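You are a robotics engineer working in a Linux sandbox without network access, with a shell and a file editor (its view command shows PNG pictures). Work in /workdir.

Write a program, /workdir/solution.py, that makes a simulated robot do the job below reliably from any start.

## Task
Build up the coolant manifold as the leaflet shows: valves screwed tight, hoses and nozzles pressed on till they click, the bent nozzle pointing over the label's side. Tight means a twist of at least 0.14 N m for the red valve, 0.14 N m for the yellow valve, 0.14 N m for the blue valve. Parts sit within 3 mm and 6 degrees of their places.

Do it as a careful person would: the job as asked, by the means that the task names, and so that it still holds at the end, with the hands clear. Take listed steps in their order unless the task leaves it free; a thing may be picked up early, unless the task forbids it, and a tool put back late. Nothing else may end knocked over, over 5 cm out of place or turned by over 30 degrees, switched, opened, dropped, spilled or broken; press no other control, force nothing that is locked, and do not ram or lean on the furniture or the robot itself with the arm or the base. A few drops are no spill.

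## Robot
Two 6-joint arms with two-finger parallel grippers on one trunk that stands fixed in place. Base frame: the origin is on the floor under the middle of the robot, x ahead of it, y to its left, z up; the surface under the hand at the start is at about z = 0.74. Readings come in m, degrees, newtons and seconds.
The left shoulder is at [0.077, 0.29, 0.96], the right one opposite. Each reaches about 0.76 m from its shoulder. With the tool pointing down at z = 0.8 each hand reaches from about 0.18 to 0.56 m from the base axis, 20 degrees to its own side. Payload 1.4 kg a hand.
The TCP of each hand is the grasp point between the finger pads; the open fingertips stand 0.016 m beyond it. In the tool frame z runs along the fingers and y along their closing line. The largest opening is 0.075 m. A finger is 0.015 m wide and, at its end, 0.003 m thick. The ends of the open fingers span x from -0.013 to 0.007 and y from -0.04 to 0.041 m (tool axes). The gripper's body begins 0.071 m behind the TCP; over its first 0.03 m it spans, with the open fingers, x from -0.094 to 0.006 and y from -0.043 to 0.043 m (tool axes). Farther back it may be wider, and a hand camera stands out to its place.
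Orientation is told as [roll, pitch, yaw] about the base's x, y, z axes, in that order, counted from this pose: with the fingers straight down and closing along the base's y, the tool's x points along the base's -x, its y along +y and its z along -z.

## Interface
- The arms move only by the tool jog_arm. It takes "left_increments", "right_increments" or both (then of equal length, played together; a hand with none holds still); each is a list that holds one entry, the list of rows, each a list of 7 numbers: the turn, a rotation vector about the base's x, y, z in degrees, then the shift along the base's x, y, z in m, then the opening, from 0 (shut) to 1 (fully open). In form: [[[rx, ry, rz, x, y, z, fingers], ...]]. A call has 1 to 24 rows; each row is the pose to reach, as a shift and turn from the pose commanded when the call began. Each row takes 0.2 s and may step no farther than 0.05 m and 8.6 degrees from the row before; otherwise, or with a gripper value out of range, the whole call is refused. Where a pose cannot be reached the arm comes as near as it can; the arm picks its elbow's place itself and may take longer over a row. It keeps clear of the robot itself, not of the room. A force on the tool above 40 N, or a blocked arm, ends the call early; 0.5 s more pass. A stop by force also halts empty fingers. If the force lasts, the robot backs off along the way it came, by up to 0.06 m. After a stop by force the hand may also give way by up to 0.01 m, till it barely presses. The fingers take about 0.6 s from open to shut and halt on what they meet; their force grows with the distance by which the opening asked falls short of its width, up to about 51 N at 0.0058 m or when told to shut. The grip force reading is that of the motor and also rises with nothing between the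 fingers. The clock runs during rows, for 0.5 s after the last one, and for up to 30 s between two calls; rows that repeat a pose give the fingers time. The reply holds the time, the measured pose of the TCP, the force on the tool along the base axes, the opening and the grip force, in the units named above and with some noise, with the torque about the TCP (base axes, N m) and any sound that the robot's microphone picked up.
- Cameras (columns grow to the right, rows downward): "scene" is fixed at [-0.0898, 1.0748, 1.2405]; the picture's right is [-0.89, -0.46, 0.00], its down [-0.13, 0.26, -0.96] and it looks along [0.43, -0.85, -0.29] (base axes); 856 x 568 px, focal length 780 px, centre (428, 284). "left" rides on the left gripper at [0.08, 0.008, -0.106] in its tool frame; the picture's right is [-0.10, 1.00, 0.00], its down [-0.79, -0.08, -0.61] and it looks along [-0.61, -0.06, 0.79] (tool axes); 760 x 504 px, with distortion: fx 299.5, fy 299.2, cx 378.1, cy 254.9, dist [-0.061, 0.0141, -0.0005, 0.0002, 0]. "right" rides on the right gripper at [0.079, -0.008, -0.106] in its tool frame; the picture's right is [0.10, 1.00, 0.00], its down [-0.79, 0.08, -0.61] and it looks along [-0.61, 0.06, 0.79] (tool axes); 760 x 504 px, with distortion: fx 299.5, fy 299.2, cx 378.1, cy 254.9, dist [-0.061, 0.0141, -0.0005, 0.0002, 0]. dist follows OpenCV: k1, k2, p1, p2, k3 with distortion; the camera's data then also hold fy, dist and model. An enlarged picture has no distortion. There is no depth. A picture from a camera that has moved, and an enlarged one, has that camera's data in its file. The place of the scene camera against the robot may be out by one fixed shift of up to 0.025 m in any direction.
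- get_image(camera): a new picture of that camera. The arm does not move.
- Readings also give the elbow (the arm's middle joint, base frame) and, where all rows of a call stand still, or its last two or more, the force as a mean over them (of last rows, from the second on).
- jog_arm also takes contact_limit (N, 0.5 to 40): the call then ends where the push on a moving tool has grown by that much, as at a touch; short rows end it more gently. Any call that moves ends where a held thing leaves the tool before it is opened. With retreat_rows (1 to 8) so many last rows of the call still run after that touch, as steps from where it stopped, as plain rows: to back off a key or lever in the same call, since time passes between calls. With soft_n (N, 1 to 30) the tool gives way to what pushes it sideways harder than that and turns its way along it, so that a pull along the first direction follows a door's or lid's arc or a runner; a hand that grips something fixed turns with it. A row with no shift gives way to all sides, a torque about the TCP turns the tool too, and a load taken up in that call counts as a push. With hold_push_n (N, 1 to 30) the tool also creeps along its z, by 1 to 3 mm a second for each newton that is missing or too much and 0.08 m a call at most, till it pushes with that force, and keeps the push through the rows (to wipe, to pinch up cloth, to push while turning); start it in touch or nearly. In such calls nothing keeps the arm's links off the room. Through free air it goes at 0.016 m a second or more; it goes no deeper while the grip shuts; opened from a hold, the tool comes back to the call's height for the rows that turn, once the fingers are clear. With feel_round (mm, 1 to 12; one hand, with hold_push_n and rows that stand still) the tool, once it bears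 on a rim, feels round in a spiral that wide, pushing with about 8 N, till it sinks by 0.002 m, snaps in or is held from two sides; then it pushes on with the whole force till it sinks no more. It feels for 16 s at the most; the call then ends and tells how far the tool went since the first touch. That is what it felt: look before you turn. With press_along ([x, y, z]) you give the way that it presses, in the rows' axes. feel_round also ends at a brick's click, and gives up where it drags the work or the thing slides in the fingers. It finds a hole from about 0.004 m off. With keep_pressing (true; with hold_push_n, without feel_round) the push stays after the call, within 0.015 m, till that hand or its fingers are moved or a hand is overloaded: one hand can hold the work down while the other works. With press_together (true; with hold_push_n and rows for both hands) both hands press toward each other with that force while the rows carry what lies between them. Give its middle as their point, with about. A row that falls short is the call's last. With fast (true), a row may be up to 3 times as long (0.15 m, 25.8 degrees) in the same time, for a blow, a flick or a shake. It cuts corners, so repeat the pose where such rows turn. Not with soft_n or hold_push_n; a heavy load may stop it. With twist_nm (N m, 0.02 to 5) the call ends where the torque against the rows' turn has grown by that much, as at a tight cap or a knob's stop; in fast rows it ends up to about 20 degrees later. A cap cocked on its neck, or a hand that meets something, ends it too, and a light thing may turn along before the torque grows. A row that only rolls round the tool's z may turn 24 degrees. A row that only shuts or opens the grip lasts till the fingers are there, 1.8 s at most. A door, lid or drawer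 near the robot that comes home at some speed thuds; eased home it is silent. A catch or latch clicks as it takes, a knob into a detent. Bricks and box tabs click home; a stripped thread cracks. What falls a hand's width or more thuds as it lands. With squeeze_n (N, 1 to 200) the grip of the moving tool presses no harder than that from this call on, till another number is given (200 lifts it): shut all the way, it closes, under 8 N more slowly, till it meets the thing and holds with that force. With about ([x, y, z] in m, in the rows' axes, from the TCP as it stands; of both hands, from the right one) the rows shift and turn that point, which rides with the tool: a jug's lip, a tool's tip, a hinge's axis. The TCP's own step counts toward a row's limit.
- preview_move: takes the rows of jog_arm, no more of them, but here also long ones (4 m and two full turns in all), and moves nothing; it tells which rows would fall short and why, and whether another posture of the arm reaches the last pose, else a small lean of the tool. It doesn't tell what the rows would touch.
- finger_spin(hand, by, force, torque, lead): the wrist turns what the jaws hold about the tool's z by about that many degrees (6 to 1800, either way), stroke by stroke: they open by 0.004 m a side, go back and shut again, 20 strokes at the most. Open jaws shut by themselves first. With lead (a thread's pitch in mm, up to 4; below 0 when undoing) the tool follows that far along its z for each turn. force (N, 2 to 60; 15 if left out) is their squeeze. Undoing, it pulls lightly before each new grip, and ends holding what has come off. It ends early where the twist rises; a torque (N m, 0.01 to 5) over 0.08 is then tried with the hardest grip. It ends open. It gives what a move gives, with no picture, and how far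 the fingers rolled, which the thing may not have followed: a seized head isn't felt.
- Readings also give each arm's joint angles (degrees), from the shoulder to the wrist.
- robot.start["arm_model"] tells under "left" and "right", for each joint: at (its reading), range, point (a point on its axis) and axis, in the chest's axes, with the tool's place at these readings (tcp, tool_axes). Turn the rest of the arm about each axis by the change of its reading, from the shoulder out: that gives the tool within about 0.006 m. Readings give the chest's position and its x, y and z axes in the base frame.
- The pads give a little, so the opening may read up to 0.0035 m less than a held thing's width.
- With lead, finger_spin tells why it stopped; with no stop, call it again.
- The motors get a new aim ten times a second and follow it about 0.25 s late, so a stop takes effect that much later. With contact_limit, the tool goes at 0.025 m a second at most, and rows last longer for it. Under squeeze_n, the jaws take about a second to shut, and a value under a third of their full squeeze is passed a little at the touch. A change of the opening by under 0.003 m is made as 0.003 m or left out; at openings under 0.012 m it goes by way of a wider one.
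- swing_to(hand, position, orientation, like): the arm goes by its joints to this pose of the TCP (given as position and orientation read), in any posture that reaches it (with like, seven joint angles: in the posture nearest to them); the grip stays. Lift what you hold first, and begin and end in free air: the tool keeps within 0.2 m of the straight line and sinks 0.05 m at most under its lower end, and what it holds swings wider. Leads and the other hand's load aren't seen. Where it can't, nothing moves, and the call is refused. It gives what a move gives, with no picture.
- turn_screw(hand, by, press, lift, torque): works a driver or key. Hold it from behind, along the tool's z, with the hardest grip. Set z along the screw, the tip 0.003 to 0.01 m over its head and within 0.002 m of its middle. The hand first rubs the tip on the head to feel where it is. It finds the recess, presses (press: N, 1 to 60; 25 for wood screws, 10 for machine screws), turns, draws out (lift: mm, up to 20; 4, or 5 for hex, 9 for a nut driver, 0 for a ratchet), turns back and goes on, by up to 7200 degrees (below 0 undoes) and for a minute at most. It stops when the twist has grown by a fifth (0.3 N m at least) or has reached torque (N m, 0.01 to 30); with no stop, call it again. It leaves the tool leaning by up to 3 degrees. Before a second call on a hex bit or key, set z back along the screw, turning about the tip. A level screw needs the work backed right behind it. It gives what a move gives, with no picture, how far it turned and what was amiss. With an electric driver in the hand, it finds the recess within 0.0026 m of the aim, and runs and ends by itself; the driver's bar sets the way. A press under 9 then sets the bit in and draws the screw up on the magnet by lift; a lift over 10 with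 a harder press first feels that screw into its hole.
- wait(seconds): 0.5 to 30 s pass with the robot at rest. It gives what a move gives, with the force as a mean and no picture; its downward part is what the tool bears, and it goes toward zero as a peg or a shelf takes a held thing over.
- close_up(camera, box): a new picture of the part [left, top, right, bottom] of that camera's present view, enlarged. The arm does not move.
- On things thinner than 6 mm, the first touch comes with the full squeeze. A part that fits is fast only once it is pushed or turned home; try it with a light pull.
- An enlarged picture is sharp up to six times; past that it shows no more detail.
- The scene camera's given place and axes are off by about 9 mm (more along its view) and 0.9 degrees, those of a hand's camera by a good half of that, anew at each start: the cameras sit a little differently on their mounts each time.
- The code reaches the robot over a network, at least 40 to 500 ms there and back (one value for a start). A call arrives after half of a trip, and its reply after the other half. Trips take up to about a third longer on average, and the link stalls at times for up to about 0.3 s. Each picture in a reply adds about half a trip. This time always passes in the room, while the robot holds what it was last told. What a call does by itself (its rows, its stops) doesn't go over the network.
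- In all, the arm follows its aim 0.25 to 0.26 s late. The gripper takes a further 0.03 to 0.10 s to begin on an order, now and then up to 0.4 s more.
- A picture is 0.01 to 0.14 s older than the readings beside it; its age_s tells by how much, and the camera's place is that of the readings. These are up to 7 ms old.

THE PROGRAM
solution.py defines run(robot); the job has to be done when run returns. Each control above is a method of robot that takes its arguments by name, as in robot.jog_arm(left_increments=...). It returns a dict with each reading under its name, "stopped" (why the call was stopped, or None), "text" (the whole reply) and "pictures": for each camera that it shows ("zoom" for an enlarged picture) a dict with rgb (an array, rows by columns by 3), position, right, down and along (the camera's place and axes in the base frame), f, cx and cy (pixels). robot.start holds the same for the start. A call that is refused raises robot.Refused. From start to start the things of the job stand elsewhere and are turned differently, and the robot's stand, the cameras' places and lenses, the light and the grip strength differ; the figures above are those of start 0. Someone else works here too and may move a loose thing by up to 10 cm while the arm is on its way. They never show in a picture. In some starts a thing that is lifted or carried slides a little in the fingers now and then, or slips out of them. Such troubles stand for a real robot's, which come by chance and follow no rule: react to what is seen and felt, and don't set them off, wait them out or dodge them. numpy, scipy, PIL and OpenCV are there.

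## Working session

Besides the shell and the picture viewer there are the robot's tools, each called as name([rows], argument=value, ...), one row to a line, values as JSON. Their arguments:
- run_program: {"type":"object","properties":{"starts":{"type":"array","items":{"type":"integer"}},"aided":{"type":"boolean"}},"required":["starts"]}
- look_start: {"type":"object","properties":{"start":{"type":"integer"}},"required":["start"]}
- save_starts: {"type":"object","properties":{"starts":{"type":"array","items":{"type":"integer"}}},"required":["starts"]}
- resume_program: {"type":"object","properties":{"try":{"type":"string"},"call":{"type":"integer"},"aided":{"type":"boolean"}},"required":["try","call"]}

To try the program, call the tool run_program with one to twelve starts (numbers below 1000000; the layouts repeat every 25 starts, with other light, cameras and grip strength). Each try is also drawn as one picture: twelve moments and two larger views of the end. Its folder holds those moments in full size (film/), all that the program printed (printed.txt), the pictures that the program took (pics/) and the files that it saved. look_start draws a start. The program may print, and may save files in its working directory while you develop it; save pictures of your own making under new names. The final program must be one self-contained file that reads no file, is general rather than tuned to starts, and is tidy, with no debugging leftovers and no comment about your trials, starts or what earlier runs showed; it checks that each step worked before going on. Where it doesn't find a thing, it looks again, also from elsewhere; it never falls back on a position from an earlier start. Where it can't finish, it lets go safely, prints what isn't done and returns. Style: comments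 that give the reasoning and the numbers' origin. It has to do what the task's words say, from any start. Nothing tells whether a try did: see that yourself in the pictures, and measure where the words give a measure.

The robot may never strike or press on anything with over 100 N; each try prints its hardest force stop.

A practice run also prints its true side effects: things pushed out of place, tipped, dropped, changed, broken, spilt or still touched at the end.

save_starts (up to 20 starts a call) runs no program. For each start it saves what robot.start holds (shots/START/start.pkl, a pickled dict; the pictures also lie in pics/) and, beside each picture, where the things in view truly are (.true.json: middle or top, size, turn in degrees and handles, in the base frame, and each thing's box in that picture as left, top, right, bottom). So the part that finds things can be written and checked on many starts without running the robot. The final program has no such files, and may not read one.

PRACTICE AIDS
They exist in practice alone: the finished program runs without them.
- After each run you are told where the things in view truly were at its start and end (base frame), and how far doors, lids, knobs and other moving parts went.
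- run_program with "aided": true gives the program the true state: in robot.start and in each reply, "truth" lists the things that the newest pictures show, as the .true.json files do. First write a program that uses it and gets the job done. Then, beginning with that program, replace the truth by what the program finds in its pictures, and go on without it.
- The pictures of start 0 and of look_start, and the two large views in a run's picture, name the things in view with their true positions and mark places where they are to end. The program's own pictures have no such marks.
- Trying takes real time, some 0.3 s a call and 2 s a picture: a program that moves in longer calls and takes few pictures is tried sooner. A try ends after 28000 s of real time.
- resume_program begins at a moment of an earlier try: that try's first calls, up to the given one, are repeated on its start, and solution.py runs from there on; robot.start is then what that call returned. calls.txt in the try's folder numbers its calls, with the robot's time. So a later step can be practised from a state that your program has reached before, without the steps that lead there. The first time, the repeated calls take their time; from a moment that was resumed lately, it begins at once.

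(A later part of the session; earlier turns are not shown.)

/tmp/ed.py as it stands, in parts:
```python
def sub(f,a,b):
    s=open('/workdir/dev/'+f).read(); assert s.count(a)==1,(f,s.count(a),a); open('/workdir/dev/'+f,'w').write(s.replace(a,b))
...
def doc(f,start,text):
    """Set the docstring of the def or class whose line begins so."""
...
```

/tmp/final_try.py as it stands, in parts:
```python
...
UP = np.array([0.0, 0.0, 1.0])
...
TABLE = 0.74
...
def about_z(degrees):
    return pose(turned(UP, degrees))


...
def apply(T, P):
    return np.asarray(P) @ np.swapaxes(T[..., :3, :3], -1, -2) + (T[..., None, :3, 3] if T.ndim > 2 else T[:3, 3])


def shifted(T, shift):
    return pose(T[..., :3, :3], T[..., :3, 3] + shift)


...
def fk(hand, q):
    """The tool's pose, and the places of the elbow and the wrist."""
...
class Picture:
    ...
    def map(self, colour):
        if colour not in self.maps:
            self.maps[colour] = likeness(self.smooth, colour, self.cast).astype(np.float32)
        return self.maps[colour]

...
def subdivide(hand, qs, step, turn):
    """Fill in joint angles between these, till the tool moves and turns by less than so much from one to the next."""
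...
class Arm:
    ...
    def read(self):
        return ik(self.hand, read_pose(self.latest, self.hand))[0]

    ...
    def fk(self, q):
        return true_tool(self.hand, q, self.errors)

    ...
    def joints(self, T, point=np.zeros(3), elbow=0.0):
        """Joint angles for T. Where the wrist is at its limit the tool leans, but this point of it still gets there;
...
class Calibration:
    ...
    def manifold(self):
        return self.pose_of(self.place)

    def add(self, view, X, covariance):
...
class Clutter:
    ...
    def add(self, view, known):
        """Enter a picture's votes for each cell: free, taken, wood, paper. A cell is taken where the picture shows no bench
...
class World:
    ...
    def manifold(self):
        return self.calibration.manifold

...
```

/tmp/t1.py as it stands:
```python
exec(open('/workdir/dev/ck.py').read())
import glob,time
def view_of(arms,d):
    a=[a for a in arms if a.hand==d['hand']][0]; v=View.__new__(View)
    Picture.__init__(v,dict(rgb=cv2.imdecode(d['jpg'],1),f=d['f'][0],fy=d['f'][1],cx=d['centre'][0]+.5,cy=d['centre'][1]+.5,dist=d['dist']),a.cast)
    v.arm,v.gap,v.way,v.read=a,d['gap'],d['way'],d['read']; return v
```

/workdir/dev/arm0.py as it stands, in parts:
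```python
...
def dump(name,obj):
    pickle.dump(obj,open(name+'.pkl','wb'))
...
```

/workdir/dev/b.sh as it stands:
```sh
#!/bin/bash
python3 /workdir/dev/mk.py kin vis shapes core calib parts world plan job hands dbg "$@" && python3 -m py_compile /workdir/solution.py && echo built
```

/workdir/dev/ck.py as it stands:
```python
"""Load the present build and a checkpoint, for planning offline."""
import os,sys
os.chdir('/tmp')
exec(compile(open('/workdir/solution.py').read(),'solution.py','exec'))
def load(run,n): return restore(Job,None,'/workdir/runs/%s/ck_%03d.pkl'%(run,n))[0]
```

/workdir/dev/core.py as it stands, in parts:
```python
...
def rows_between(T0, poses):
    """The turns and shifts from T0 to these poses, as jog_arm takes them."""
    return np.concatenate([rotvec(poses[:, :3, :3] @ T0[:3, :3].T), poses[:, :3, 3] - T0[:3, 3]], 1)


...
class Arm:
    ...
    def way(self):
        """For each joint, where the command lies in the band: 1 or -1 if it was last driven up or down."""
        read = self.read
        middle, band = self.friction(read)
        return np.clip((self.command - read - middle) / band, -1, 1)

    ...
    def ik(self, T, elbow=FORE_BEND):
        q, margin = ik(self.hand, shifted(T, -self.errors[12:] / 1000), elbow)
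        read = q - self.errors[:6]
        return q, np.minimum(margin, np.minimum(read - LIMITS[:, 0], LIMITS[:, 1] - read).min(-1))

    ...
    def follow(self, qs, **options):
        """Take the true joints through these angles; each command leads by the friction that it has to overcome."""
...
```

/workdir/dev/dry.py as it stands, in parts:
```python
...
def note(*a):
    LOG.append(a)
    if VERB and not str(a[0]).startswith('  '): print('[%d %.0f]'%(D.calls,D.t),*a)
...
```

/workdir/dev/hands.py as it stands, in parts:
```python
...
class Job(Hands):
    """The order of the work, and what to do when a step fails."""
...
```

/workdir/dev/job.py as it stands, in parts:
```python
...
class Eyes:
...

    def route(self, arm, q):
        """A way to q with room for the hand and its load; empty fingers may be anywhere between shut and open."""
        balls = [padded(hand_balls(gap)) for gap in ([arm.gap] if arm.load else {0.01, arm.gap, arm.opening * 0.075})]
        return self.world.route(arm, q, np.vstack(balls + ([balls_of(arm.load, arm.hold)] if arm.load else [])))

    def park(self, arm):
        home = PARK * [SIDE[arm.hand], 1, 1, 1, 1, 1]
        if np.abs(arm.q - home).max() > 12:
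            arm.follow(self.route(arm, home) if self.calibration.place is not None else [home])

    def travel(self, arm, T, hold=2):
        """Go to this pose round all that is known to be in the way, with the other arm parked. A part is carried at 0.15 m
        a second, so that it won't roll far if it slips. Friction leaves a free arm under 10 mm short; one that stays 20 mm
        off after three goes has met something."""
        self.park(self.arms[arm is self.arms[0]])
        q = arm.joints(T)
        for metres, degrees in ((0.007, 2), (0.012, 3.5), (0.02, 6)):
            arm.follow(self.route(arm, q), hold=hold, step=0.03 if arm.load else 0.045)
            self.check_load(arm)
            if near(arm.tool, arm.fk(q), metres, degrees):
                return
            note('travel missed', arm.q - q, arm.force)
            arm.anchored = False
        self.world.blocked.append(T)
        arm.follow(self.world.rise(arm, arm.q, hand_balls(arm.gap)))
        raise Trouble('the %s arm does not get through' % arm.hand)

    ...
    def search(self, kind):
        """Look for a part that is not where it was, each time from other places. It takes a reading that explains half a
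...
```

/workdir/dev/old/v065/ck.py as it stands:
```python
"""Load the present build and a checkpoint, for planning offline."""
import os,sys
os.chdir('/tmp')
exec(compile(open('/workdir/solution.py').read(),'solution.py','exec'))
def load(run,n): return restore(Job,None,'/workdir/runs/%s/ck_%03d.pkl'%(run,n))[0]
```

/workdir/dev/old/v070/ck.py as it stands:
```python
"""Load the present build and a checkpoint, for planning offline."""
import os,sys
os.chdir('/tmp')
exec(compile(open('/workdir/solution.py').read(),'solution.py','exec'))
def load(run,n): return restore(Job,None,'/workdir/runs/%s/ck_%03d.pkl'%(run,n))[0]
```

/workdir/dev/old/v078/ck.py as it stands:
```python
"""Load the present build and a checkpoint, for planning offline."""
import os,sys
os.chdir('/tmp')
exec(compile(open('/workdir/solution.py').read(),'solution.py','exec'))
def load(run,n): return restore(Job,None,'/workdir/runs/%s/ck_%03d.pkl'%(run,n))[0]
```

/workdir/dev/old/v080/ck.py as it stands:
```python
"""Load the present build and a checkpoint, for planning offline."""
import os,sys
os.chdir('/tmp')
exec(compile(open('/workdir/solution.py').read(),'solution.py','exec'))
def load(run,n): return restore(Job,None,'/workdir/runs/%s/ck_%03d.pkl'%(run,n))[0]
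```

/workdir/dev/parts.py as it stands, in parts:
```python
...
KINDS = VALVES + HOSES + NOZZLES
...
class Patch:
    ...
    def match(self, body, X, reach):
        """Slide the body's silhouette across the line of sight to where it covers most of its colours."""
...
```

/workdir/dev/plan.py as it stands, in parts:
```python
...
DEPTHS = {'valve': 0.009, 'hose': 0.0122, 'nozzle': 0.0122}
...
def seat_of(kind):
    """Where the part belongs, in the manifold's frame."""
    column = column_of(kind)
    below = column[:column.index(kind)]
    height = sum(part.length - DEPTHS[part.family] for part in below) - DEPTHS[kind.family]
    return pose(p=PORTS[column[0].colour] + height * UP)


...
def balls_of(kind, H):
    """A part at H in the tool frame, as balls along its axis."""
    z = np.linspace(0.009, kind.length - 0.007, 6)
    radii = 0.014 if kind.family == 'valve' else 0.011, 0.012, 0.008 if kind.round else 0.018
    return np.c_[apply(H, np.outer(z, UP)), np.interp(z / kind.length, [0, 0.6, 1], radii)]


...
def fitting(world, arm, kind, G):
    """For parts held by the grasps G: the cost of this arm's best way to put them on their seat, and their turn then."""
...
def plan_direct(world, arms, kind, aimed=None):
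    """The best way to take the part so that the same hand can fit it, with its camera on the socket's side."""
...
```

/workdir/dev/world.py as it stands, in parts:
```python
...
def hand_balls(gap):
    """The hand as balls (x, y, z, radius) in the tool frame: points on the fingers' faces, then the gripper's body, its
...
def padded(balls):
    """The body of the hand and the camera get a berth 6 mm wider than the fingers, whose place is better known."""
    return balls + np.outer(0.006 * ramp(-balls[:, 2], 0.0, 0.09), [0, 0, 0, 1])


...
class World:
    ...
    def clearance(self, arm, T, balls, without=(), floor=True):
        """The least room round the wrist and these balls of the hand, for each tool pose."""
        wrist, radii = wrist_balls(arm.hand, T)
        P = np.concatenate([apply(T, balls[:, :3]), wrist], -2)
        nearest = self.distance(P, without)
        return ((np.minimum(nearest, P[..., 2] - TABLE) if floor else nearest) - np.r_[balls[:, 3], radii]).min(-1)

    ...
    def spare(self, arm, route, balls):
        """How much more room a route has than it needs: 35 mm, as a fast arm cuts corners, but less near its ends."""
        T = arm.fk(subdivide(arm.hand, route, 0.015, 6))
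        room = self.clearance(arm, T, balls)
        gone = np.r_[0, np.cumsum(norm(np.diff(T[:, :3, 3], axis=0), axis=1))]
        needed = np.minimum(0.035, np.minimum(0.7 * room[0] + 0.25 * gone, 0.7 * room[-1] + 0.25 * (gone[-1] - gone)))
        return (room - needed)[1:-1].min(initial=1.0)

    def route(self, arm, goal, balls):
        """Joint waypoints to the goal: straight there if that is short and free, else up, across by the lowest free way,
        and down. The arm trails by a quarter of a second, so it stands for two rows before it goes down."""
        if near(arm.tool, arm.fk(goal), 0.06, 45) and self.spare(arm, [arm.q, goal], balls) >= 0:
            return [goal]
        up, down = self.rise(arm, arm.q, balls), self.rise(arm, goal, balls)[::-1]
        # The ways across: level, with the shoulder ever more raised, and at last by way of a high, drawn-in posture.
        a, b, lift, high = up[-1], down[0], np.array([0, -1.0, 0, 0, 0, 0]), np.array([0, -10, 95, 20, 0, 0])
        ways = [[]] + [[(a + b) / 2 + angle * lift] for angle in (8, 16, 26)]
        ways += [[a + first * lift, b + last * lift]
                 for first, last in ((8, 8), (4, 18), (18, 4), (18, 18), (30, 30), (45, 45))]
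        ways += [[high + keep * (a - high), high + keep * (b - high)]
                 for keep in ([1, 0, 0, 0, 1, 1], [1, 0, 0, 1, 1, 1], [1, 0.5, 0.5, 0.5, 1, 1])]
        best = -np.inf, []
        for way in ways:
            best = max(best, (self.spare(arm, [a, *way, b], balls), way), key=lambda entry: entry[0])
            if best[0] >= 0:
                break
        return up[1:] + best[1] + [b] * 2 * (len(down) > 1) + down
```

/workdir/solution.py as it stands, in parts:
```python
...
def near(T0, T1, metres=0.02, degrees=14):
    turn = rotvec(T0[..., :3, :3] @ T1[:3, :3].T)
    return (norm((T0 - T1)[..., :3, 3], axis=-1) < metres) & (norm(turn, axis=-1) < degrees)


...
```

```bash
cd /workdir/runs; python3 - <<'EOF'
import glob,re,numpy as np
rows=[]
for f in sorted(glob.glob('0[5-7]*_start*/out.txt')):
    L=open(f).read().split('\n')
    for i,l in enumerate(L):
        m=re.search(r'TROUBLE the (\w+ \w+) is not in the fingers',l)
        if not m: continue
        name=m.group(1)
        ctx=[x for x in L[max(0,i-14):i] if re.search(r'\] (put|lay|pick|above) ',x)]
        ctx=ctx[-1].split('] ')[1].split()[0] if ctx else '?'
        row=re.search(r'row (\d+)',L[i-1]); 
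        for l2 in L[i+1:i+12]:
            m2=re.search(r'found '+name+r' \[(.*?)\] \[(.*?)\]',l2)
            if m2:
                p=np.array(m2.group(1).split(),float); d=np.array(m2.group(2).split(),float)
                rows.append((f[:14],name,ctx,row and row.group(1),p,d)); break
        else: rows.append((f[:14],name,ctx,row and row.group(1),None,None))
seen=set(); R=[]
for r in rows:
    if r[4] is None: print(r[:4],'not found at once'); continue
    key=(r[0][4:],r[1],round(r[4][0]/10),round(r[4][1]/10))
    if key in seen: continue
    seen.add(key); R.append(r)
print(len(R))
for r in sorted(R,key=lambda r:-r[5][2]):
    s=r[4]-r[5]
    print('%s %-13s %-4s row %-4s h %4.0f from %4.0f %4.0f  went %4.0f %4.0f = %3.0f'%(r[0],r[1],r[2],r[3],-r[5][2],s[0],s[1],r[5][0],r[5][1],np.hypot(*r[5][:2])))
EOF
```

```text
('053_start309/o', 'jet nozzle', 'pick', None) not found at once
('070_start820/o', 'yellow valve', 'put', '13') not found at once
63
064_start609/o bent nozzle   ?    row None h  -69 from  493  -74  went   35  -29 =  46
064_start638/o yellow valve  lay  row None h    9 from  305 -131  went  -33   48 =  58
075_start911/o medium hose   lay  row None h   25 from  395 -317  went   -3   -7 =   8
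074_start823/o long hose     lay  row None h   28 from  295  272  went  186  -68 = 198
065_start714/o short hose    pick row 4    h   40 from  644  -68  went   13  -13 =  18
056_start405/o bent nozzle   lay  row 7    h   43 from  329 -274  went   94 -101 = 138
056_start405/o yellow valve  lay  row 17   h   43 from  366  168  went    7   14 =  16
075_start906/o fan nozzle    lay  row 22   h   44 from  392 -206  went   -7  -49 =  50
060_start616/o jet nozzle    lay  row 22   h   45 from  298 -230  went   -1  -22 =  22
077_start1100/ fan nozzle    lay  row 22   h   45 from  266 -269  went  -23    7 =  25
075_start915/o yellow valve  lay  row 1    h   46 from  276  -94  went   30   -4 =  30
065_start714/o bent nozzle   lay  row 20   h   49 from  420 -303  went    7  170 = 170
075_start906/o bent nozzle   pick row 6    h   55 from  523   38  went    2   -0 =   3
072_start812/o yellow valve  pick row 9    h   60 from  606  213  went  -49  -19 =  52
072_start820/o short hose    lay  row 10   h   61 from  271  191  went    6  -40 =  41
054_start309/o jet nozzle    pick row 7    h   62 from  709 -225  went   29  -30 =  42
078_start1211/ medium hose   lay  row 12   h   63 from  393 -301  went   -1  -35 =  35
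078_start1211/ blue valve    pick row 8    h   63 from  604  159  went   -9    5 =  10
064_start638/o red valve     pick row 7    h   64 from  349  102  went   -9  -12 =  15
064_start609/o blue valve    lay  row 6    h   64 from  301  -88  went  -48  116 = 126
075_start917/o red valve     pick row 6    h   64 from  337   90  went   24   11 =  26
075_start906/o red valve     pick row 7    h   67 from  351  236  went   -3  -25 =  25
072_start808/o long hose     pick row 5    h   67 from  320   70  went   15    2 =  15
072_start801/o yellow valve  pick row 7    h   68 from  381  228  went  -14  -52 =  53
065_start722/o fan nozzle    pick row 6    h   68 from  268 -114  went   10  -13 =  17
072_start808/o short hose    pick row 5    h   70 from  447 -306  went   10    6 =  12
072_start801/o fan nozzle    lay  row 5    h   70 from  374 -322  went  -14   57 =  59
078_start1211/ bent nozzle   lay  row 14   h   72 from  301 -219  went  -51  106 = 118
064_start635/o jet nozzle    pick row 8    h   73 from  424 -309  went   12   73 =  74
065_start708/o red valve     lay  row 12   h   75 from  422  236  went  -87  -65 = 109
056_start405/o jet nozzle    pick row 7    h   76 from  377 -318  went   23  -23 =  32
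078_start1211/ fan nozzle    pick row 7    h   76 from  274 -508  went   -1   -4 =   4
072_start801/o bent nozzle   lay  row 7    h   80 from  560 -384  went  128  -30 = 131
070_start805/o short hose    put  row 5    h   81 from  309 -308  went   15   21 =  26
065_start714/o red valve     put  row 7    h   82 from  389  259  went   24   58 =  63
075_start907/o long hose     pick row 7    h   94 from  605 -329  went  103  -15 = 104
056_start405/o fan nozzle    lay  row 8    h  100 from  349 -280  went   72  133 = 152
072_start808/o yellow valve  lay  row 4    h  100 from  519  -86  went   35  -25 =  43
075_start911/o short hose    put  row 6    h  109 from  412 -254  went  -40   28 =  49
072_start808/o yellow valve  put  row 9    h  116 from  349  -36  went   73    6 =  73
068_start814/o bent nozzle   lay  row 14   h  124 from  422 -298  went   29  123 = 126
064_start620/o red valve     put  row 11   h  125 from  403  279  went   16 -115 = 117
071_start820/o yellow valve  put  row 15   h  125 from  439   88  went  -54   28 =  61
073_start820/o bent nozzle   put  row 8    h  127 from  425 -158  went  -28 -187 = 189
077_start1100/ jet nozzle    put  row 5    h  129 from  409 -158  went   22  -10 =  24
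072_start808/o medium hose   put  row 11   h  135 from  324 -295  went  143  210 = 254
070_start808/o red valve     put  row 12   h  137 from  437   95  went  -19  -33 =  39
060_start622/o blue valve    put  row 5    h  139 from  337  342  went   67   11 =  68
064_start638/o short hose    put  row 10   h  139 from  429 -249  went   12   -6 =  13
064_start619/o fan nozzle    put  row 5    h  145 from  471 -216  went   29   25 =  38
056_start405/o short hose    put  row 12   h  149 from  395 -121  went   41  -74 =  85
070_start808/o long hose     put  row 10   h  150 from  535  -58  went  -86 -371 = 381
072_start814/o long hose     put  row 16   h  164 from  435   47  went  -77   90 = 118
072_start812/o long hose     put  row 12   h  164 from  471 -174  went   19  -16 =  25
070_start848/o jet nozzle    put  row 10   h  166 from  399   -7  went  -85  -52 = 100
065_start722/o medium hose   put  row 12   h  175 from  389  -37  went  -18  173 = 174
072_start808/o yellow valve  put  row 17   h  178 from  455   10  went   -7  126 = 127
079_start1216/ bent nozzle   put  row 15   h  191 from  544 -166  went -224 -287 = 364
072_start814/o bent nozzle   put  row 17   h  197 from  472 -130  went   37 -245 = 248
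068_start812/o blue valve    put  row 18   h  202 from  444  -60  went  -81   -2 =  81
075_start917/o bent nozzle   put  row 10   h  205 from  415 -207  went -183  227 = 291
068_start812/o fan nozzle    put  row 11   h  216 from  489 -221  went   41  -48 =  63
075_start917/o short hose    put  row 6    h  220 from  342  101  went  -94  128 = 159
```

```bash
cd /workdir/dev; cp /workdir/solution.py /tmp/solution_final080.py; ./b.sh y2; cp /workdir/solution.py /tmp/devsol.py; cp /tmp/solution_final080.py /workdir/solution.py; sed -i "s#open('/workdir/solution.py')#open('/tmp/devsol.py')#" ck.py; cat mk.py; sed -n '/^def subdivide/,/^def [a-z]*_*[a-z]*(.*):$/p' core.py kin.py | head -40; sed -n '/def joints/,/def /p;/def play/,/def anchor/p' core.py | head -110; grep -n "^def between" -A8 *.py; grep -n "^STAND\|^TABLE" -B2 *.py | head; sed -n '/^def padded/,/^class Clutter/p' world.py
```

```text
built
import sys
out=''
for f in sys.argv[1:]:
    s=open('/workdir/dev/'+f+'.py').read()
    if '#BEGIN' in s: s=s[s.index('#BEGIN')+6:]
    if '#STOP' in s: s=s[:s.index('#STOP')]
    out+=s+'\n'
open('/workdir/solution.py','w').write(out)
def subdivide(hand, qs, step, turn):
    """Fill in joint angles between these, till the tool moves and turns by less than so much from one to the next."""
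    out = [qs[0]]
    for a, b in zip(qs[:-1], qs[1:]):
        n = 1
        while True:
            Q = a + np.linspace(0, 1, n + 1)[:, None] * (b - a)
            P = fk(hand, Q)[0]
            over = max(norm(np.diff(P[:, :3, 3], axis=0), axis=1).max() / step,
                       norm(rotvec(P[1:, :3, :3] @ np.swapaxes(P[:-1, :3, :3], 1, 2)), axis=1).max() / turn)
            if over < 1:
                break
            n = max(n + 1, int(n * over))
        out += list(Q[1:])
    return np.array(out)


def camera_pose(data):
    def joints(self, T, point=np.zeros(3), elbow=0.0):
        """Joint angles for T. Where the wrist is at its limit the tool leans, but this point of it still gets there;
        where the elbow would be straighter than it may, the tool stays short of T, toward the shoulder."""
        low, high = LIMITS[:, 0] + 2 + np.maximum(self.errors[:6], 0), LIMITS[:, 1] - 2 + np.minimum(self.errors[:6], 0)
        goal = apply(T, point)
        for _ in range(8):
            wanted = self.ik(T, max(elbow, low[2]))[0]
            q = np.clip(wanted, low, high)
            if np.abs(q - wanted).max() < 0.01:
                break
            T = shifted(self.fk(q), goal - apply(self.fk(q), point))
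        return q

    @property
    def mount(self):
    def play(self, commands, step=0.045, first=0, hold=0, **options):
        """Send a path of joint commands as rows, just within jog_arm's 0.05 m, 8.6 degrees and 24 rows; first and hold are
        rows that stand still before and after it. Returns whether all rows ran as told."""
        self.anchor()
        commands = np.clip(commands, LIMITS[:, 0] + 0.5, LIMITS[:, 1] - 0.5)
        path = subdivide(self.hand, [self.command] + list(commands), step, 8.2)
        path = np.concatenate([path[:1]] * first + [path] + [path[-1:]] * hold)
        poses = fk(self.hand, path)[0]
        for k in range(0, len(poses) - 1, 24):
            rows = [[*map(float, row), float(self.opening)] for row in rows_between(poses[k], poses[k + 1:k + 25])]
            self.command = path[k + len(rows)]
            reply = self.call('jog_arm', **{self.hand + '_increments': [rows]}, **options)
            lag(self, path[k + len(rows)], reply)
            if reply['stopped'] or 'out of reach' in reply['text']:
                return False
        return True

    def follow(self, qs, **options):
        """Take the true joints through these angles; each command leads by the friction that it has to overcome."""
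        self.anchor()
        start, read, way = self.q, self.read, self.way
        at, lead, commands = start, self.command - read, []
        for q in qs:
            moves = np.abs(q - at) > 0.03
            wanted = np.where(moves, np.sign(q - at), way)
            middle, band = self.friction(q)
            # A joint that goes on a short way keeps the lead that it has, which is surer than the model's.
            anew = moves & ((wanted * way < 0.6) | (np.abs(q - start) > 3) | (np.abs(lead - middle) > 2 * band))
            lead, at, way = np.where(anew, middle + wanted * band, lead), np.where(moves, q, at), wanted
            commands.append(at - (true_joints(at - self.errors[:6], way, self.errors) - at + self.errors[:6]) + lead)
        done = self.play(commands, **options)
        # The lead with which the joints have come to rest mends the model of their friction, by 15 % each time.
        miss = self.command - self.read - middle - way * band
        if done and self.anchored and options.get('hold') and np.abs(miss).max() < 1.2:
            miss = miss * (moves & (np.abs(at - start) > 1))
            self.bias = self.bias + 0.15 * miss
            self.band = np.clip(self.band + 0.15 * way * miss, 0.4 * BAND, 1.8 * BAND)
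        return done

    def line(self, T, step=0.02, **options):
        """Take the tool straight to T."""
        return self.follow([self.joints(P) for P in between(self.tool, T, step)], **options)

    def nearest(self, T, point=np.zeros(3), give=0.05):
        """Joint angles that bring this point of the tool to where T has it. A joint that has to turn back lands
        0.22 degrees off, one that goes on 0.07, so joints stay still where a small turn of the tool does as well
        (a turn counts as the way it makes at a lever of give)."""
        q, tool = self.q, self.tool
        axes, places, _ = jacobian(q)
        J = np.radians(np.c_[np.cross(axes, tool[:3, :3] @ point - places), give * axes]).T
        exact = self.joints(T, point) - q
        moves = (np.linalg.pinv(J * SUBSETS[:, None]) @ (J @ exact)) * SUBSETS
        scatter = np.where(np.sign(moves) * self.way > 0.6, 0.07, 0.22) * SUBSETS
        off = departure(self.fk(q + exact) @ pose(p=point), self.fk(q + moves) @ pose(p=point))
        cost = off ** 2 @ np.repeat([give ** 2, 1], 3) + scatter ** 2 @ (J ** 2).sum(0)
        return q + moves[cost.argmin()]

    def miss(self, T, point=np.zeros(3)):
        """How far this point of the tool is from where T has it."""
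        return apply(self.tool, point) - apply(T, point)

    def settle(self, T, tolerance, tries, point=np.zeros(3)):
        """Go the short way to T, and on till the readings agree."""
        for _ in range(tries):
            q = self.nearest(T, point)
            askew = np.degrees(norm(departure(T, self.tool)[:3]))
            if norm(self.miss(T, point)) < tolerance and askew < 1.7 or np.abs(q - self.q).max() < 0.03:
                break
            steps = 1 + int(norm(self.miss(T, point)) / 0.012)
            self.follow(np.linspace(self.q, q, steps + 1)[1:], hold=2)

    def bearing(self, T, point):
        """A function that gives the command under which this point of the tool, held at T, presses down with a force. Each
        joint is wound up by its own share, so the push is straight down, and the tool keeps its lean."""
        q = self.ik(T)[0]
        per_newton = yielding(q, T[:3, :3] @ point)[0]
        middle, band = self.friction(q)
        rest = q - (self.q - self.read) + middle
        friction = np.sign(per_newton) * band * np.minimum(1, np.abs(per_newton) / 0.1)
        return lambda force: rest + np.sign(force) * friction + force * per_newton

    def relax(self):
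        """Take back whatever the command presses with, so that the hand stays put when it lets go."""
        self.play([self.read + self.friction(self.read)[0]])

    def twist(self, point):
        """The torque that the tool meets about the vertical through this point."""
        return (np.array(self.latest[self.hand + '_torque']) + np.cross(self.tool[:3, 3] - point, self.force))[2]

    def grip(self, gap, rows=1, **options):
        """Open or shut to this gap, with the arm at rest."""
        self.opening = min(1.0, gap / 0.075)
        self.anchor()
        return self.play([self.command] * rows, **options)

kin.py:103:def between(T0, T1, step):
kin.py-104-    """Poses along the straight way from T0 to T1, without T0, at most step and 5 degrees apart."""
kin.py-105-    spin, shift = rotvec(T1[:3, :3] @ T0[:3, :3].T), T1[:3, 3] - T0[:3, 3]
kin.py-106-    n = int(np.ceil(max(1, norm(shift) / step, norm(spin) / 5)))
kin.py-107-    k = np.arange(1, n + 1)[:, None] / n
kin.py-108-    return pose(rot(spin * k) @ T0[:3, :3], T0[:3, 3] + shift * k)
kin.py-109-
kin.py-110-
kin.py-111-def aiming(heading, lean):
kin.py-24-UP = np.array([0.0, 0.0, 1.0])
kin.py-25-# From the task: the bench's height, the side of each arm, and the tool's axes with the fingers straight down.
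kin.py:26:TABLE = 0.74
--
world.py-30-                   + [cylinder(0, RING_TOP, RING_RADIUS, port[1] * 1000) for port in PORTS.values()])
world.py-31-# The robot's own stand, in the base frame.
world.py:32:STAND = solid((-300, 165), (-500, 500), (0, 900))
def padded(balls):
    """The body of the hand and the camera get a berth 6 mm wider than the fingers, whose place is better known."""
    return balls + np.outer(0.006 * ramp(-balls[:, 2], 0.0, 0.09), [0, 0, 0, 1])


def wrist_balls(hand, T):
    """The wrist as balls in the base frame, for tool poses T: its tilt motor stands 88 mm out from the hand's axis."""
    centre = T[..., :3, 3] + T[..., :3, :3] @ WRIST_IN_TOOL
    across = unit(np.cross(UP, centre - SHOULDER[hand]))
    out = unit(np.cross(T[..., :3, 2], across))
    back = np.cross(out, across)
    places = [centre + a * out + b * back for a, b in ((0.042, 0), (0.068, 0), (0.02, 0.07))]
    return np.stack(places, -2), np.array([0.042, 0.042, 0.054])


class Clutter:
```

```bash
cat > /tmp/t18.py <<'EOF'
exec(open('/tmp/t1.py').read())
import re
cases=[]
for run in sorted(glob.glob('/workdir/runs/07[78]_start*')):
    L=open(run+'/out.txt').read().split('\n'); run=os.path.basename(run)
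    cks=sorted(int(re.findall(r'ck_(\d+)',f)[0]) for f in glob.glob('/workdir/runs/%s/ck_*.pkl'%run))
    for l in L:
        m=re.match(r'\[(\d+) \S+ put (\w+ \w+)',l)
        if m: cases.append((run,max(c for c in cks if c<int(m.group(1))),m.group(2)))
out=[]
for run,ck,name in cases[int(sys.argv[1])::4]:
    J=load(run,ck); kind=[k for k in KINDS if k.name==name][0]
    if kind not in J.world.loose: continue
    c=plan_direct(J.world,J.arms,kind)
    if not c: continue
    arm=c.arm; hold=inv(c.tool)@c.gripped; del J.world.loose[kind]
    cost,turn=fitting(J.world,arm,kind,inv(hold)[None])
    goal=shifted(J.world.manifold@seat_of(kind)@about_z(turn[0])@inv(hold),(DEPTHS[kind.family]+0.028)*UP)
    out.append((run,ck,KINDS.index(kind),arm.hand,hold,arm.joints(shifted(c.tool,0.06*UP)),arm.joints(goal)))
pickle.dump(out,open('/tmp/carry%s.pkl'%sys.argv[1],'wb')); print(len(out))
EOF
cd /tmp; (timeout 100 python3 t18.py 0 & timeout 100 python3 t18.py 1; wait)
```

```text
36
36
```

```bash
cat > /tmp/t19.py <<'EOF'
exec(open('/tmp/t1.py').read())
if len(sys.argv)>1: exec(open(sys.argv[1]).read())
cases=pickle.load(open('/tmp/carry0.pkl','rb'))+pickle.load(open('/tmp/carry1.pkl','rb'))
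S=[]
for run,ck,k,hand,hold,q0,q1 in cases:
    J=load(run,ck); kind=KINDS[k]; arm=[a for a in J.arms if a.hand==hand][0]; del J.world.loose[kind]
    class A(type(arm)):
        q=q0; gap=0.021
    A.tool=arm.fk(q0); arm.__class__=A; arm.load,arm.hold=kind,hold
    t=time.process_time(); r=J.route(arm,q1); t=time.process_time()-t
    Q=subdivide(hand,[q0]+list(r),0.03,8.2); P=apply(arm.fk(Q)@hold,kind.middle); h=1000*(P[:,2]-TABLE)
    balls=np.vstack([padded(hand_balls(0.021)),balls_of(kind,hold)])
    # risk: chance that an exponential-like run of mean growing with h passes the front edge
    mean=np.interp(h,[0,60,130,200,300],[20,45,90,190,330]); risk=0.3*np.exp(-1000*(P[:,0]-0.22)/mean)
    w=np.where(np.arange(len(h))<20,1,0.3)
    S.append(((risk*w).sum()/w.sum(),h.max()-h[-1],len(Q),t,J.world.spare(arm,[q0]+list(r),balls)))
    if len(S)%3==0: print(run[4:],kind.name[:9].ljust(9),hand[0],len(Q),'%.1fs'%t,'x0 %.2f'%P[0,0],'minx %.2f'%P[:,0].min(),'risk %.3f'%S[-1][0],' '.join('%3.0f'%v for v in h[::2]))
S=np.array(S); print('mean risk, excess, rows, time, spare',S.mean(0).round(4).tolist(),'min spare',np.sort(S[:,4])[:6].round(4).tolist())
EOF
python3 /tmp/t19.py; python3 - <<'EOF'
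import json,glob
f=glob.glob('/workdir/shots/*/pics/*scene*.true.json')[:1]; print(f)
EOF
grep -n -i "edge" /workdir/dev/plan.py /workdir/dev/world.py | head
```

```text
['/workdir/shots/3/pics/000_scene.true.json']Traceback (most recent call last):
  File "/tmp/t19.py", line 16, in <module>
    S.append(((risk*w).sum()/w.sum(),h.max()-h[-1],len(Q),t,J.world.spare(arm,[q0]+list(r),balls)))
               ~~~~^~
ValueError: operands could not be broadcast together with shapes (24,3) (24,) 
```

```bash
sed -i 's/P=apply(arm.fk(Q)@hold,kind.middle)/P=((arm.fk(Q)@hold)@np.r_[kind.middle,1])[:,:3]/' /tmp/t19.py; python3 /tmp/t19.py; cd /workdir/dev; grep -n "^def plan_laying" -A36 plan.py; sed -n '/^class Clutter/,/^class World/p' world.py | head -70
```

```text
start1100 fan nozzl r 27 0.1s x0 0.27 minx 0.27 risk 0.070  69  69  76  93 118 152 193 241 238 233 225 215 208 189
start1104 yellow va l 36 0.1s x0 0.36 minx 0.36 risk 0.026  73  88  87  89  93 101 113 129 148 172 200 231 264 300 239 178 118 118
start1105 short hos r 20 0.0s x0 0.33 minx 0.33 risk 0.050  71  85 103 126 155 190 177 170 169 169
start1108 fan nozzl r 21 0.0s x0 0.33 minx 0.33 risk 0.083  69  90 119 156 200 251 267 243 220 208 188
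start1112 yellow va l 28 0.1s x0 0.36 minx 0.36 risk 0.045  73  88  85  89  99 119 147 184 229 281 227 172 118 118
start1122 short hos l 27 0.0s x0 0.36 minx 0.36 risk 0.092  73 113 153 174 177 185 197 213 205 202 206 209 189 149
start1202 fan nozzl r 24 0.1s x0 0.42 minx 0.42 risk 0.064  69  95 127 165 209 257 310 285 259 233 209 209
start1207 yellow va l 24 0.0s x0 0.39 minx 0.39 risk 0.048  72 101 118 137 157 179 204 179 156 136 118 118
start1211 short hos r 20 0.0s x0 0.36 minx 0.36 risk 0.038  70  81  96 116 143 176 168 166 169 169
start1215 fan nozzl r 23 0.0s x0 0.42 minx 0.42 risk 0.072  69  99 132 170 211 256 303 275 247 221 208 188
start1220 blue valv l 28 0.1s x0 0.33 minx 0.33 risk 0.071  73 125 146 138 138 147 166 194 232 276 223 170 118 118
start1223 medium ho l 32 0.1s x0 0.33 minx 0.33 risk 0.118  71 125 183 214 221 237 259 289 325 365 408 353 295 236 177 177
start1100 bent nozz r 27 0.0s x0 0.42 minx 0.42 risk 0.043  70  81  96 114 134 157 181 187 194 201 209 218 222 202
start1104 blue valv l 26 0.0s x0 0.35 minx 0.35 risk 0.076  71 101 124 151 183 220 262 271 239 202 161 118 118
start1105 medium ho r 18 0.0s x0 0.33 minx 0.33 risk 0.045  71  81  98 123 156 171 170 177 177
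start1108 bent nozz r 23 0.0s x0 0.39 minx 0.39 risk 0.056  70  86 107 133 164 199 216 214 215 219 222 202
start1112 blue valv r 29 0.1s x0 0.27 minx 0.27 risk 0.086  73 103 110 119 128 140 156 175 198 225 254 199 145 118  98
start1122 medium ho l 33 0.1s x0 0.33 minx 0.33 risk 0.118  71 127 187 219 227 245 271 304 343 385 429 376 320 263 206 177 157
start1202 bent nozz l 41 0.1s x0 0.36 minx 0.36 risk 0.114  69 123 180 238 249 264 283 305 331 360 391 424 458 491 481 426 370 311 252 222 202
start1207 blue valv r 22 0.0s x0 0.30 minx 0.30 risk 0.031  73  75  78  84  93 107 102 102 107 118 118
start1211 medium ho r 20 0.0s x0 0.39 minx 0.39 risk 0.033  71  82  95 112 133 146 153 163 177 177
start1215 bent nozz r 21 0.0s x0 0.30 minx 0.30 risk 0.097  69  98 128 162 198 237 229 224 222 222 202
start1220 long hose r 20 0.0s x0 0.54 minx 0.47 risk 0.030 117 123 131 139 147 156 166 175 185 185
start1223 jet nozzl r 25 0.1s x0 0.27 minx 0.27 risk 0.077  68  67  74  88 110 139 176 201 210 221 234 242 222
mean risk, excess, rows, time, spare [0.0617, 90.748, 24.3333, 0.0492, 0.0094] min spare [-0.0058, -0.0057, 0.0004, 0.0005, 0.0006, 0.0006]
320:def plan_laying(world, arms, arm, kind, H, pitch):
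321-    """Where to let go of a part that this arm holds at H, pitched so far from how it will lie, so that it can then be taken
322-    for fitting: its pose, or None. The places lie between the robot and the manifold, where both arms reach well."""
323-    x, y, heading = grid(np.arange(0.27, 0.44, 0.03), np.arange(-0.32, 0.33, 0.04), np.arange(0, 360, 15))
324-    centred = pose(turned(UP, heading) @ rot([0, kind.tilt, 0]), np.c_[x, y, np.full_like(x, TABLE + 0.011)])
325-    lying = centred @ pose(p=-kind.middle)
326-    height, later = HOLDS[kind.family][0] / 1000, np.full(len(x), 60.0)
327-    for other in arms:
328-        for lean, cost in zip(LEANS, lean_costs(world, other, kind, height)):
329-            if lean > kind.tilt - 42 and np.isfinite(cost):
330-                tool = lying @ grasp(0, lean, height)
331-                later = np.minimum(later, cost + 40 * ramp(margin_of(other, tool), 25, 0) ** 2)
332-    room = world.distance(apply(lying, np.outer(np.linspace(0, kind.length, 4), UP)), [kind]).min(1)
333-    ports = norm(lying[:, None, :2, 3] - apply(world.manifold, list(PORTS.values()))[:, :2], axis=2).min(1)
334-    later += np.where(room > 0.025, 15 * ramp(room, 0.07, 0.025) + 8 * ramp(ports, 0.18, 0.1), np.inf)
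335-    later += 10 * norm(lying[:, :2, 3] - arm.tool[:2, 3], axis=1)
336-    # A hose may roll straight on for 0.2 m, and should then still be in reach: beyond x = 0.2 and within y = 0.45.
337-    rolled = 0.2 * np.abs(lying[:, 1::-1, 2])
338-    later += 8 * (kind in HOSES) * ramp(np.maximum(0.2 - x + rolled[:, 0], np.abs(y) + rolled[:, 1] - 0.45), 0, 0.1)
339-    # Of the rolls about its axis, those that leave the fingers level and upright; a nozzle rocks back from 30 degrees.
340-    rolls = np.arange(0, 360, 15.0)
341-    rests = np.array(kind.rolls if kind.colour == 'blue' else (0, 180))
342-    rock = 0 * rolls if kind.round else np.abs((rolls[:, None] - rests + 180) % 360 - 180).min(1)
343-    T = (centred @ pose(rot([0, pitch, 0])) @ pose(p=-kind.middle))[:, None] @ about_z(rolls)
344-    tool = T @ inv(H)
345-    # The part comes down till it or an opening finger meets the bench; in the second case it has a little way to fall.
346-    foot = apply(T[0], kind.points)[..., 2].min(1)
347-    lift = TABLE - np.minimum(foot, lowest_corner(tool[0], arm.gap + 0.008))
348-    T, tool, fall = shifted(T, np.outer(lift, UP)), shifted(tool, np.outer(lift, UP)), foot + lift - TABLE
349-    margin = margin_of(arm, tool)
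350-    cost = later[:, None] + 0.01 * rock ** 2 + 1500 * fall + 20 * (1 + tool[..., 2, 2]) + 12 * ramp(margin, 14, 3) ** 2
351-    balls = padded(hand_balls(min(0.075, arm.gap + 0.02)))
352-    low = (apply(tool[0], balls[:, :3])[..., 2] - balls[:, 3])[:, balls[:, 2] < -0.02].min(1)
353-    cost[(margin < 3) | (tool[..., 2, 2] > -0.4) | (low < TABLE)] = np.inf
354-    order = np.argsort(cost, axis=None)[:min(600, np.isfinite(cost).sum())]
355-    T, tool, cost = T.reshape(-1, 4, 4)[order], tool.reshape(-1, 4, 4)[order], cost.ravel()[order]
356-    clear = world.clearance(arm, tool, balls, [kind], floor=False) > 0.008
class Clutter:
    """A height map of all that stands on the bench and is neither the manifold nor a part."""
    CELL, CORNER, SHAPE = 0.0025, np.array([0.15, -0.7]), (320, 560)
    LEVELS = np.r_[0.016, 0.024, np.arange(0.035, 0.3, 0.03)]

    def __init__(self):
        self.grid = self.CORNER + self.CELL * np.stack(np.indices(self.SHAPE), -1)
        self.votes = np.zeros(self.SHAPE + (4,), np.float32)
        self.distances = None

    def add(self, view, known):
        """Enter a picture's votes for each cell: free, taken, wood, paper. A cell is taken where the picture shows no bench
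        both at its foot and 10 mm over it; known pixels don't vote, and steep views count most."""
        C = view.camera
        paper = ((view.map('wood') < 0.5) & (view.smooth.min(2) > 1.15 * view.bench_level)).astype(np.float32)
        free, usable = 0, 1
        for height in (0.001, 0.011):
            P = apply(inv(C), np.concatenate([self.grid, np.full(self.SHAPE + (1,), TABLE + height)], -1))
            uv = view.project(P)
            inside = view.inside(uv, 2) & (P[..., 2] > 0.55 * norm(P, axis=-1))
            free = np.maximum(free, inside * (sample(view.map('bench'), uv) > 0.5))
            usable = usable * inside * (sample(known, uv) == 0)
        usable = np.maximum(usable, free)
        steep = usable * ((C[2, 3] - TABLE) / norm(P, axis=-1)) ** 4
        taken = 1 - free
        votes = 2 * free, taken, taken * sample(view.map('wood'), uv), taken * sample(paper, uv)
        self.votes += np.stack(votes, -1) * steep[..., None]
        self.distances = None

    def forget(self, points):
        """Clear the cells under a part that was taken for clutter before it was found."""
        mask = np.zeros(self.SHAPE, np.uint8)
        draw(mask, ((points[:, :2] - self.CORNER) / self.CELL)[:, ::-1])
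        self.votes[(grown(mask, 4) > 0) & (self.votes[..., 2] < 0.5 * self.votes[..., 1])] = 0
        self.distances = None

    def heights(self):
        """Heights go by the stuff: 16 mm for the wooden holders and 35 mm for anything else, and 8 mm more well inside
        an outline, where pegs may stand. Paper at the back is a leaflet on its stand, which rises away at 55 degrees."""
        free, taken, wood, paper = np.moveaxis(self.votes, -1, 0)
        filled = cv2.morphologyEx((taken > free).astype(np.uint8), cv2.MORPH_OPEN, np.ones((3, 3), np.uint8))

        def share(votes):
            return cv2.blur(votes * filled, (9, 9)) / (cv2.blur(taken * filled, (9, 9)) + 1e-9)

        heights = np.where(share(wood) > 0.3, 0.016, 0.035) * filled
        heights[cv2.distanceTransform(filled, cv2.DIST_L2, 5) * self.CELL > 0.022] += 0.008
        sheet = cv2.morphologyEx((filled * share(paper) > 0.3).astype(np.uint8), cv2.MORPH_OPEN, np.ones((9, 9), np.uint8))
        sheet[self.grid[..., 0] < 0.5] = 0
        behind = np.maximum.accumulate(grown(sheet, 4) & filled, 0)
        return np.maximum(heights, np.minimum(1.4 * self.CELL * behind.cumsum(0), 0.29))

    def distance(self, P):
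        """From points to the nearest clutter, which is taken as a stack of slabs with their tops at LEVELS."""
        if self.distances is None:
            heights = self.heights()
            self.distances = np.stack([cv2.distanceTransform((heights <= below).astype(np.uint8), cv2.DIST_L2, 5)
                                       for below in np.r_[0, self.LEVELS[:-1] + 1e-4]], -1) * self.CELL - self.CELL
        cell = np.clip(np.round((P[..., :2] - self.CORNER) / self.CELL), 0, np.array(self.SHAPE) - 1).astype(int)
        across = np.minimum(self.distances[cell[..., 0], cell[..., 1]], 1)
        over = (P[..., 2:] - TABLE - self.LEVELS).astype(np.float32)
        return np.where((across > 0) & (over > 0), np.hypot(across, over), np.maximum(across, over)).min(-1)


class World:
```

```bash
cd /workdir/dev; sed -n '/    def ik(/,/    def joints/p' core.py; cat > /tmp/e4.py <<'EOF'
exec(open('/tmp/ed.py').read())
sub('world.py','''    def route(self, arm, goal, balls):
''','''    def low_ways(self, arm, a, b, balls):
        """The joints' straight way from a to b, but with the hand only as high as it must be for 42 mm of room, which is a
        little more than spare asks. It climbs 15 mm for each 20 on the way. A part that slips bounces about as far as it
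        falls, and the bench's edge is near. Gives this way in a list, or none if the arm can't follow it smoothly."""
        T, levels = arm.fk(subdivide(arm.hand, [a, b], 0.02, 6)), TABLE + np.arange(0.04, 0.35, 0.01)
        tools = np.repeat(T[:, None], len(levels), 1)
        tools[..., 2, 3] = levels
        free = (self.clearance(arm, tools, balls) > 0.042) & (arm.ik(tools)[1] > 4)
        T[1:-1, 2, 3] = levels[free.argmax(1)][1:-1]
        steps = np.arange(len(T))
        T[:, 2, 3] = (T[:, 2, 3] - 0.015 * np.abs(steps - steps[:, None])).max(1)
        Q, margin = arm.ik(T[1:-1])
        smooth = np.abs(np.diff([a, *Q, b], axis=0)).max() < 25
        return [list(Q)] if free[1:-1].any(1).all() and (margin > 3).all() and smooth else []

    def route(self, arm, goal, balls):
''')
sub('world.py','''        ways = [[]] + [[(a + b) / 2 + angle * lift] for angle in (8, 16, 26)]
''','''        ways = self.low_ways(arm, a, b, balls) if arm.load and not near(arm.fk(a), arm.fk(b), 0.03, 10) else []
        ways += [[]] + [[(a + b) / 2 + angle * lift] for angle in (8, 16, 26)]
''')
sub('world.py','''        # The ways across: level, with the shoulder ever more raised, and at last by way of a high, drawn-in posture.
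''','''        # The ways across: low with a load, level, with the shoulder ever more raised, and by a high, drawn-in posture.
''')
EOF
python3 /tmp/e4.py; cat > devb.sh <<'EOF'
#!/bin/bash
# dev build to /tmp/devsol.py only
cp /workdir/solution.py /tmp/keep_solution.py; /workdir/dev/b.sh y2; cp /workdir/solution.py /tmp/devsol.py; cp /tmp/keep_solution.py /workdir/solution.py
EOF
chmod +x devb.sh; ./devb.sh; python3 /tmp/t19.py
```

```text
    def ik(self, T, elbow=FORE_BEND):
        q, margin = ik(self.hand, shifted(T, -self.errors[12:] / 1000), elbow)
        read = q - self.errors[:6]
        return q, np.minimum(margin, np.minimum(read - LIMITS[:, 0], LIMITS[:, 1] - read).min(-1))

    def joints(self, T, point=np.zeros(3), elbow=0.0):
built
start1100 fan nozzl r 36 0.2s x0 0.27 minx 0.27 risk 0.037  69  69  61  63  65  67  69  72  74 106 138 170 202 213 225 216 208 208
start1104 yellow va l 40 0.2s x0 0.36 minx 0.36 risk 0.009  73  62  62  61  70  70  69  69  88  88  98  98  98 128 158 168 168 144 118 118
start1105 short hos r 25 0.1s x0 0.33 minx 0.33 risk 0.033  71  72  83  85  87  94 121 143 155 166 168 169 149
start1108 fan nozzl r 26 0.1s x0 0.33 minx 0.33 risk 0.062  69  69  71 104 137 170 194 207 210 213 215 208 208
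start1112 yellow va l 25 0.1s x0 0.36 minx 0.36 risk 0.024  73  62  61  70  79  88 113 143 168 168 144 118  98
start1122 short hos l 33 0.1s x0 0.36 minx 0.36 risk 0.077  73 113 153 161 162 164 176 168 160 162 154 166 178 199 209 189 149
start1202 fan nozzl r 30 0.2s x0 0.42 minx 0.42 risk 0.023  69  69  70  62  64  91 124 152 180 208 230 223 214 209 209
start1207 yellow va l 30 0.1s x0 0.39 minx 0.39 risk 0.041  72  92 111 131 130 140 149 149 158 158 158 148 128 118 118
start1211 short hos r 25 0.1s x0 0.36 minx 0.36 risk 0.029  70  63  64  65  87 118 140 161 163 164 166 169 149
start1215 fan nozzl r 28 0.1s x0 0.42 minx 0.42 risk 0.045  69  68  69 102 134 167 181 194 218 231 223 215 208 208
start1220 blue valv l 24 0.1s x0 0.33 minx 0.33 risk 0.032  73  62  61  69  68  98 127 157 168 158 118 118
start1223 medium ho l 25 0.2s x0 0.33 minx 0.33 risk 0.091  71 127 159 177 179 192 195 208 220 212 189 177 157
start1100 bent nozz r 35 0.2s x0 0.42 minx 0.42 risk 0.020  70  63  63  63  64  66  67  70  92 124 157 189 211 223 224 225 222 202
start1104 blue valv l 30 0.1s x0 0.35 minx 0.35 risk 0.017  71  76  63  62  61  71  80 110 139 144 169 169 144 118 118
start1105 medium ho r 22 0.1s x0 0.33 minx 0.33 risk 0.036  71  73  86  89  92 110 143 171 173 177 177
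start1108 bent nozz r 30 0.2s x0 0.39 minx 0.39 risk 0.031  70  64  65  67  69  76 109 141 173 200 222 223 224 222 222
start1112 blue valv r 27 0.1s x0 0.27 minx 0.27 risk 0.054  73  72  82  91 100  99  99 113 143 158 159 130 118  98
start1122 medium ho l 28 0.2s x0 0.33 minx 0.33 risk 0.081  71  73 105 138 170 203 235 248 250 227 224 210 177 177
start1202 bent nozz l 33 0.2s x0 0.36 minx 0.36 risk 0.073  69  80 111 142 174 206 238 251 263 256 238 240 242 233 234 222 202
start1207 blue valv r 27 0.1s x0 0.30 minx 0.30 risk 0.027  73  62  62  61  70  69  79  88  98  98 118 119 118  98
start1211 medium ho r 26 0.1s x0 0.39 minx 0.39 risk 0.023  71  81  93  86  88  81  94 117 149 171 173 177 177
start1215 bent nozz r 26 0.1s x0 0.30 minx 0.30 risk 0.065  69  59  61  68 100 133 166 193 216 218 230 222 222
start1220 long hose r 27 0.2s x0 0.54 minx 0.47 risk 0.015 117 118 118 118 118  98  98 118 138 168 178 189 185 165
start1223 jet nozzl r 34 0.2s x0 0.27 minx 0.27 risk 0.062  68  59  61  62  64  66  98 130 162 194 216 208 209 226 242 242 242
mean risk, excess, rows, time, spare [0.04, 38.2336, 29.0556, 0.1556, 0.0071] min spare [-0.0058, -0.0057, 0.0004, 0.0059, 0.0063, 0.0068]
```

```bash
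cd /workdir/dev; cat > /tmp/e5.py <<'EOF'
exec(open('/tmp/ed.py').read())
sub('world.py','def route(self, arm, goal, balls):','def route(self, arm, goal, balls, low):')
sub('world.py','''if arm.load and not near(arm.fk(a), arm.fk(b), 0.03, 10) else []''','''if low and not near(arm.fk(a), arm.fk(b), 0.03, 10) else []''')
sub('world.py','''# The ways across: low with a load, level,''','''# The ways across: low if so asked, level,''')
sub('job.py','def route(self, arm, q):','def route(self, arm, q, low=False):')
sub('job.py','''np.vstack(balls + ([balls_of(arm.load, arm.hold)] if arm.load else [])))''','''np.vstack(balls + ([balls_of(arm.load, arm.hold)] if arm.load else [])), low)''')
sub('job.py','''        for metres, degrees in ((0.007, 2), (0.012, 3.5), (0.02, 6)):
            arm.follow(self.route(arm, q), hold=hold, step=0.03 if arm.load else 0.045)
''','''        for metres, degrees, low in ((0.007, 2, bool(arm.load)), (0.012, 3.5, False), (0.02, 6, False)):
            arm.follow(self.route(arm, q, low), hold=hold, step=0.03 if arm.load else 0.045)
''')
doc('job.py','def travel(','''Go to this pose round all that is known to be in the way, with the other arm parked. A part is carried low and at
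0.15 m a second, so that it won't roll far if it slips. Friction leaves a free arm under 10 mm short; one that stays 20 mm off after three goes has met something.''')
EOF
python3 /tmp/e5.py; ./devb.sh; sed -i 's/r=J.route(arm,q1)/r=J.route(arm,q1,True); ROUTES.append((run,kind.name,hand,np.array([q0]+list(r))-arm.errors[:6]))/; s/^S=\[\]/S=[]; ROUTES=[]/' /tmp/t19.py; echo "pickle.dump(ROUTES,open('/workdir/dev/routes.pkl','wb'))" >> /tmp/t19.py; python3 /tmp/t19.py | tail -1
cat > y8.py <<'EOF'
def go(robot):
    J=Job(robot)
    for arm in J.arms: J.park(arm)
    for run_,name,hand,Q in pickle.load(open('/workdir/dev/routes.pkl','rb')):
        arm=[a for a in J.arms if a.hand==hand][0]
        lead=arm.command+np.linspace(0,1,6)[1:-1,None]*(Q[0]-arm.command)
        Q=Q[np.unique(np.round(np.linspace(0,len(Q)-1,20)).astype(int))]
        poses=fk(hand,np.vstack([lead,Q]))[0]
        rows=[[*map(float,r),0.3] for r in rows_between(fk(hand,arm.command)[0],poses)]
        try: t=robot.preview_move(**{hand+'_increments':[rows]})['text']
        except Exception as e: t='REFUSED %s'%e
        note(run_,name,hand,t[:260].replace('\n',' '))
EOF
./b.sh y8; grep -n "def rows_between" -A12 core.py
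```

```text
built
mean risk, excess, rows, time, spare [0.04, 38.2336, 29.0556, 0.1815, 0.0071] min spare [-0.0058, -0.0057, 0.0004, 0.0059, 0.0063, 0.0068]
built
28:def rows_between(T0, poses):
29-    """The turns and shifts from T0 to these poses, as jog_arm takes them."""
30-    return np.concatenate([rotvec(poses[:, :3, :3] @ T0[:3, :3].T), poses[:, :3, 3] - T0[:3, 3]], 1)
31-
32-
33-def subdivide(hand, qs, step, turn):
34-    """Fill in joint angles between these, till the tool moves and turns by less than so much from one to the next."""
35-    out = [qs[0]]
36-    for a, b in zip(qs[:-1], qs[1:]):
37-        n = 1
38-        while True:
39-            Q = a + np.linspace(0, 1, n + 1)[:, None] * (b - a)
40-            P = fk(hand, Q)[0]
```

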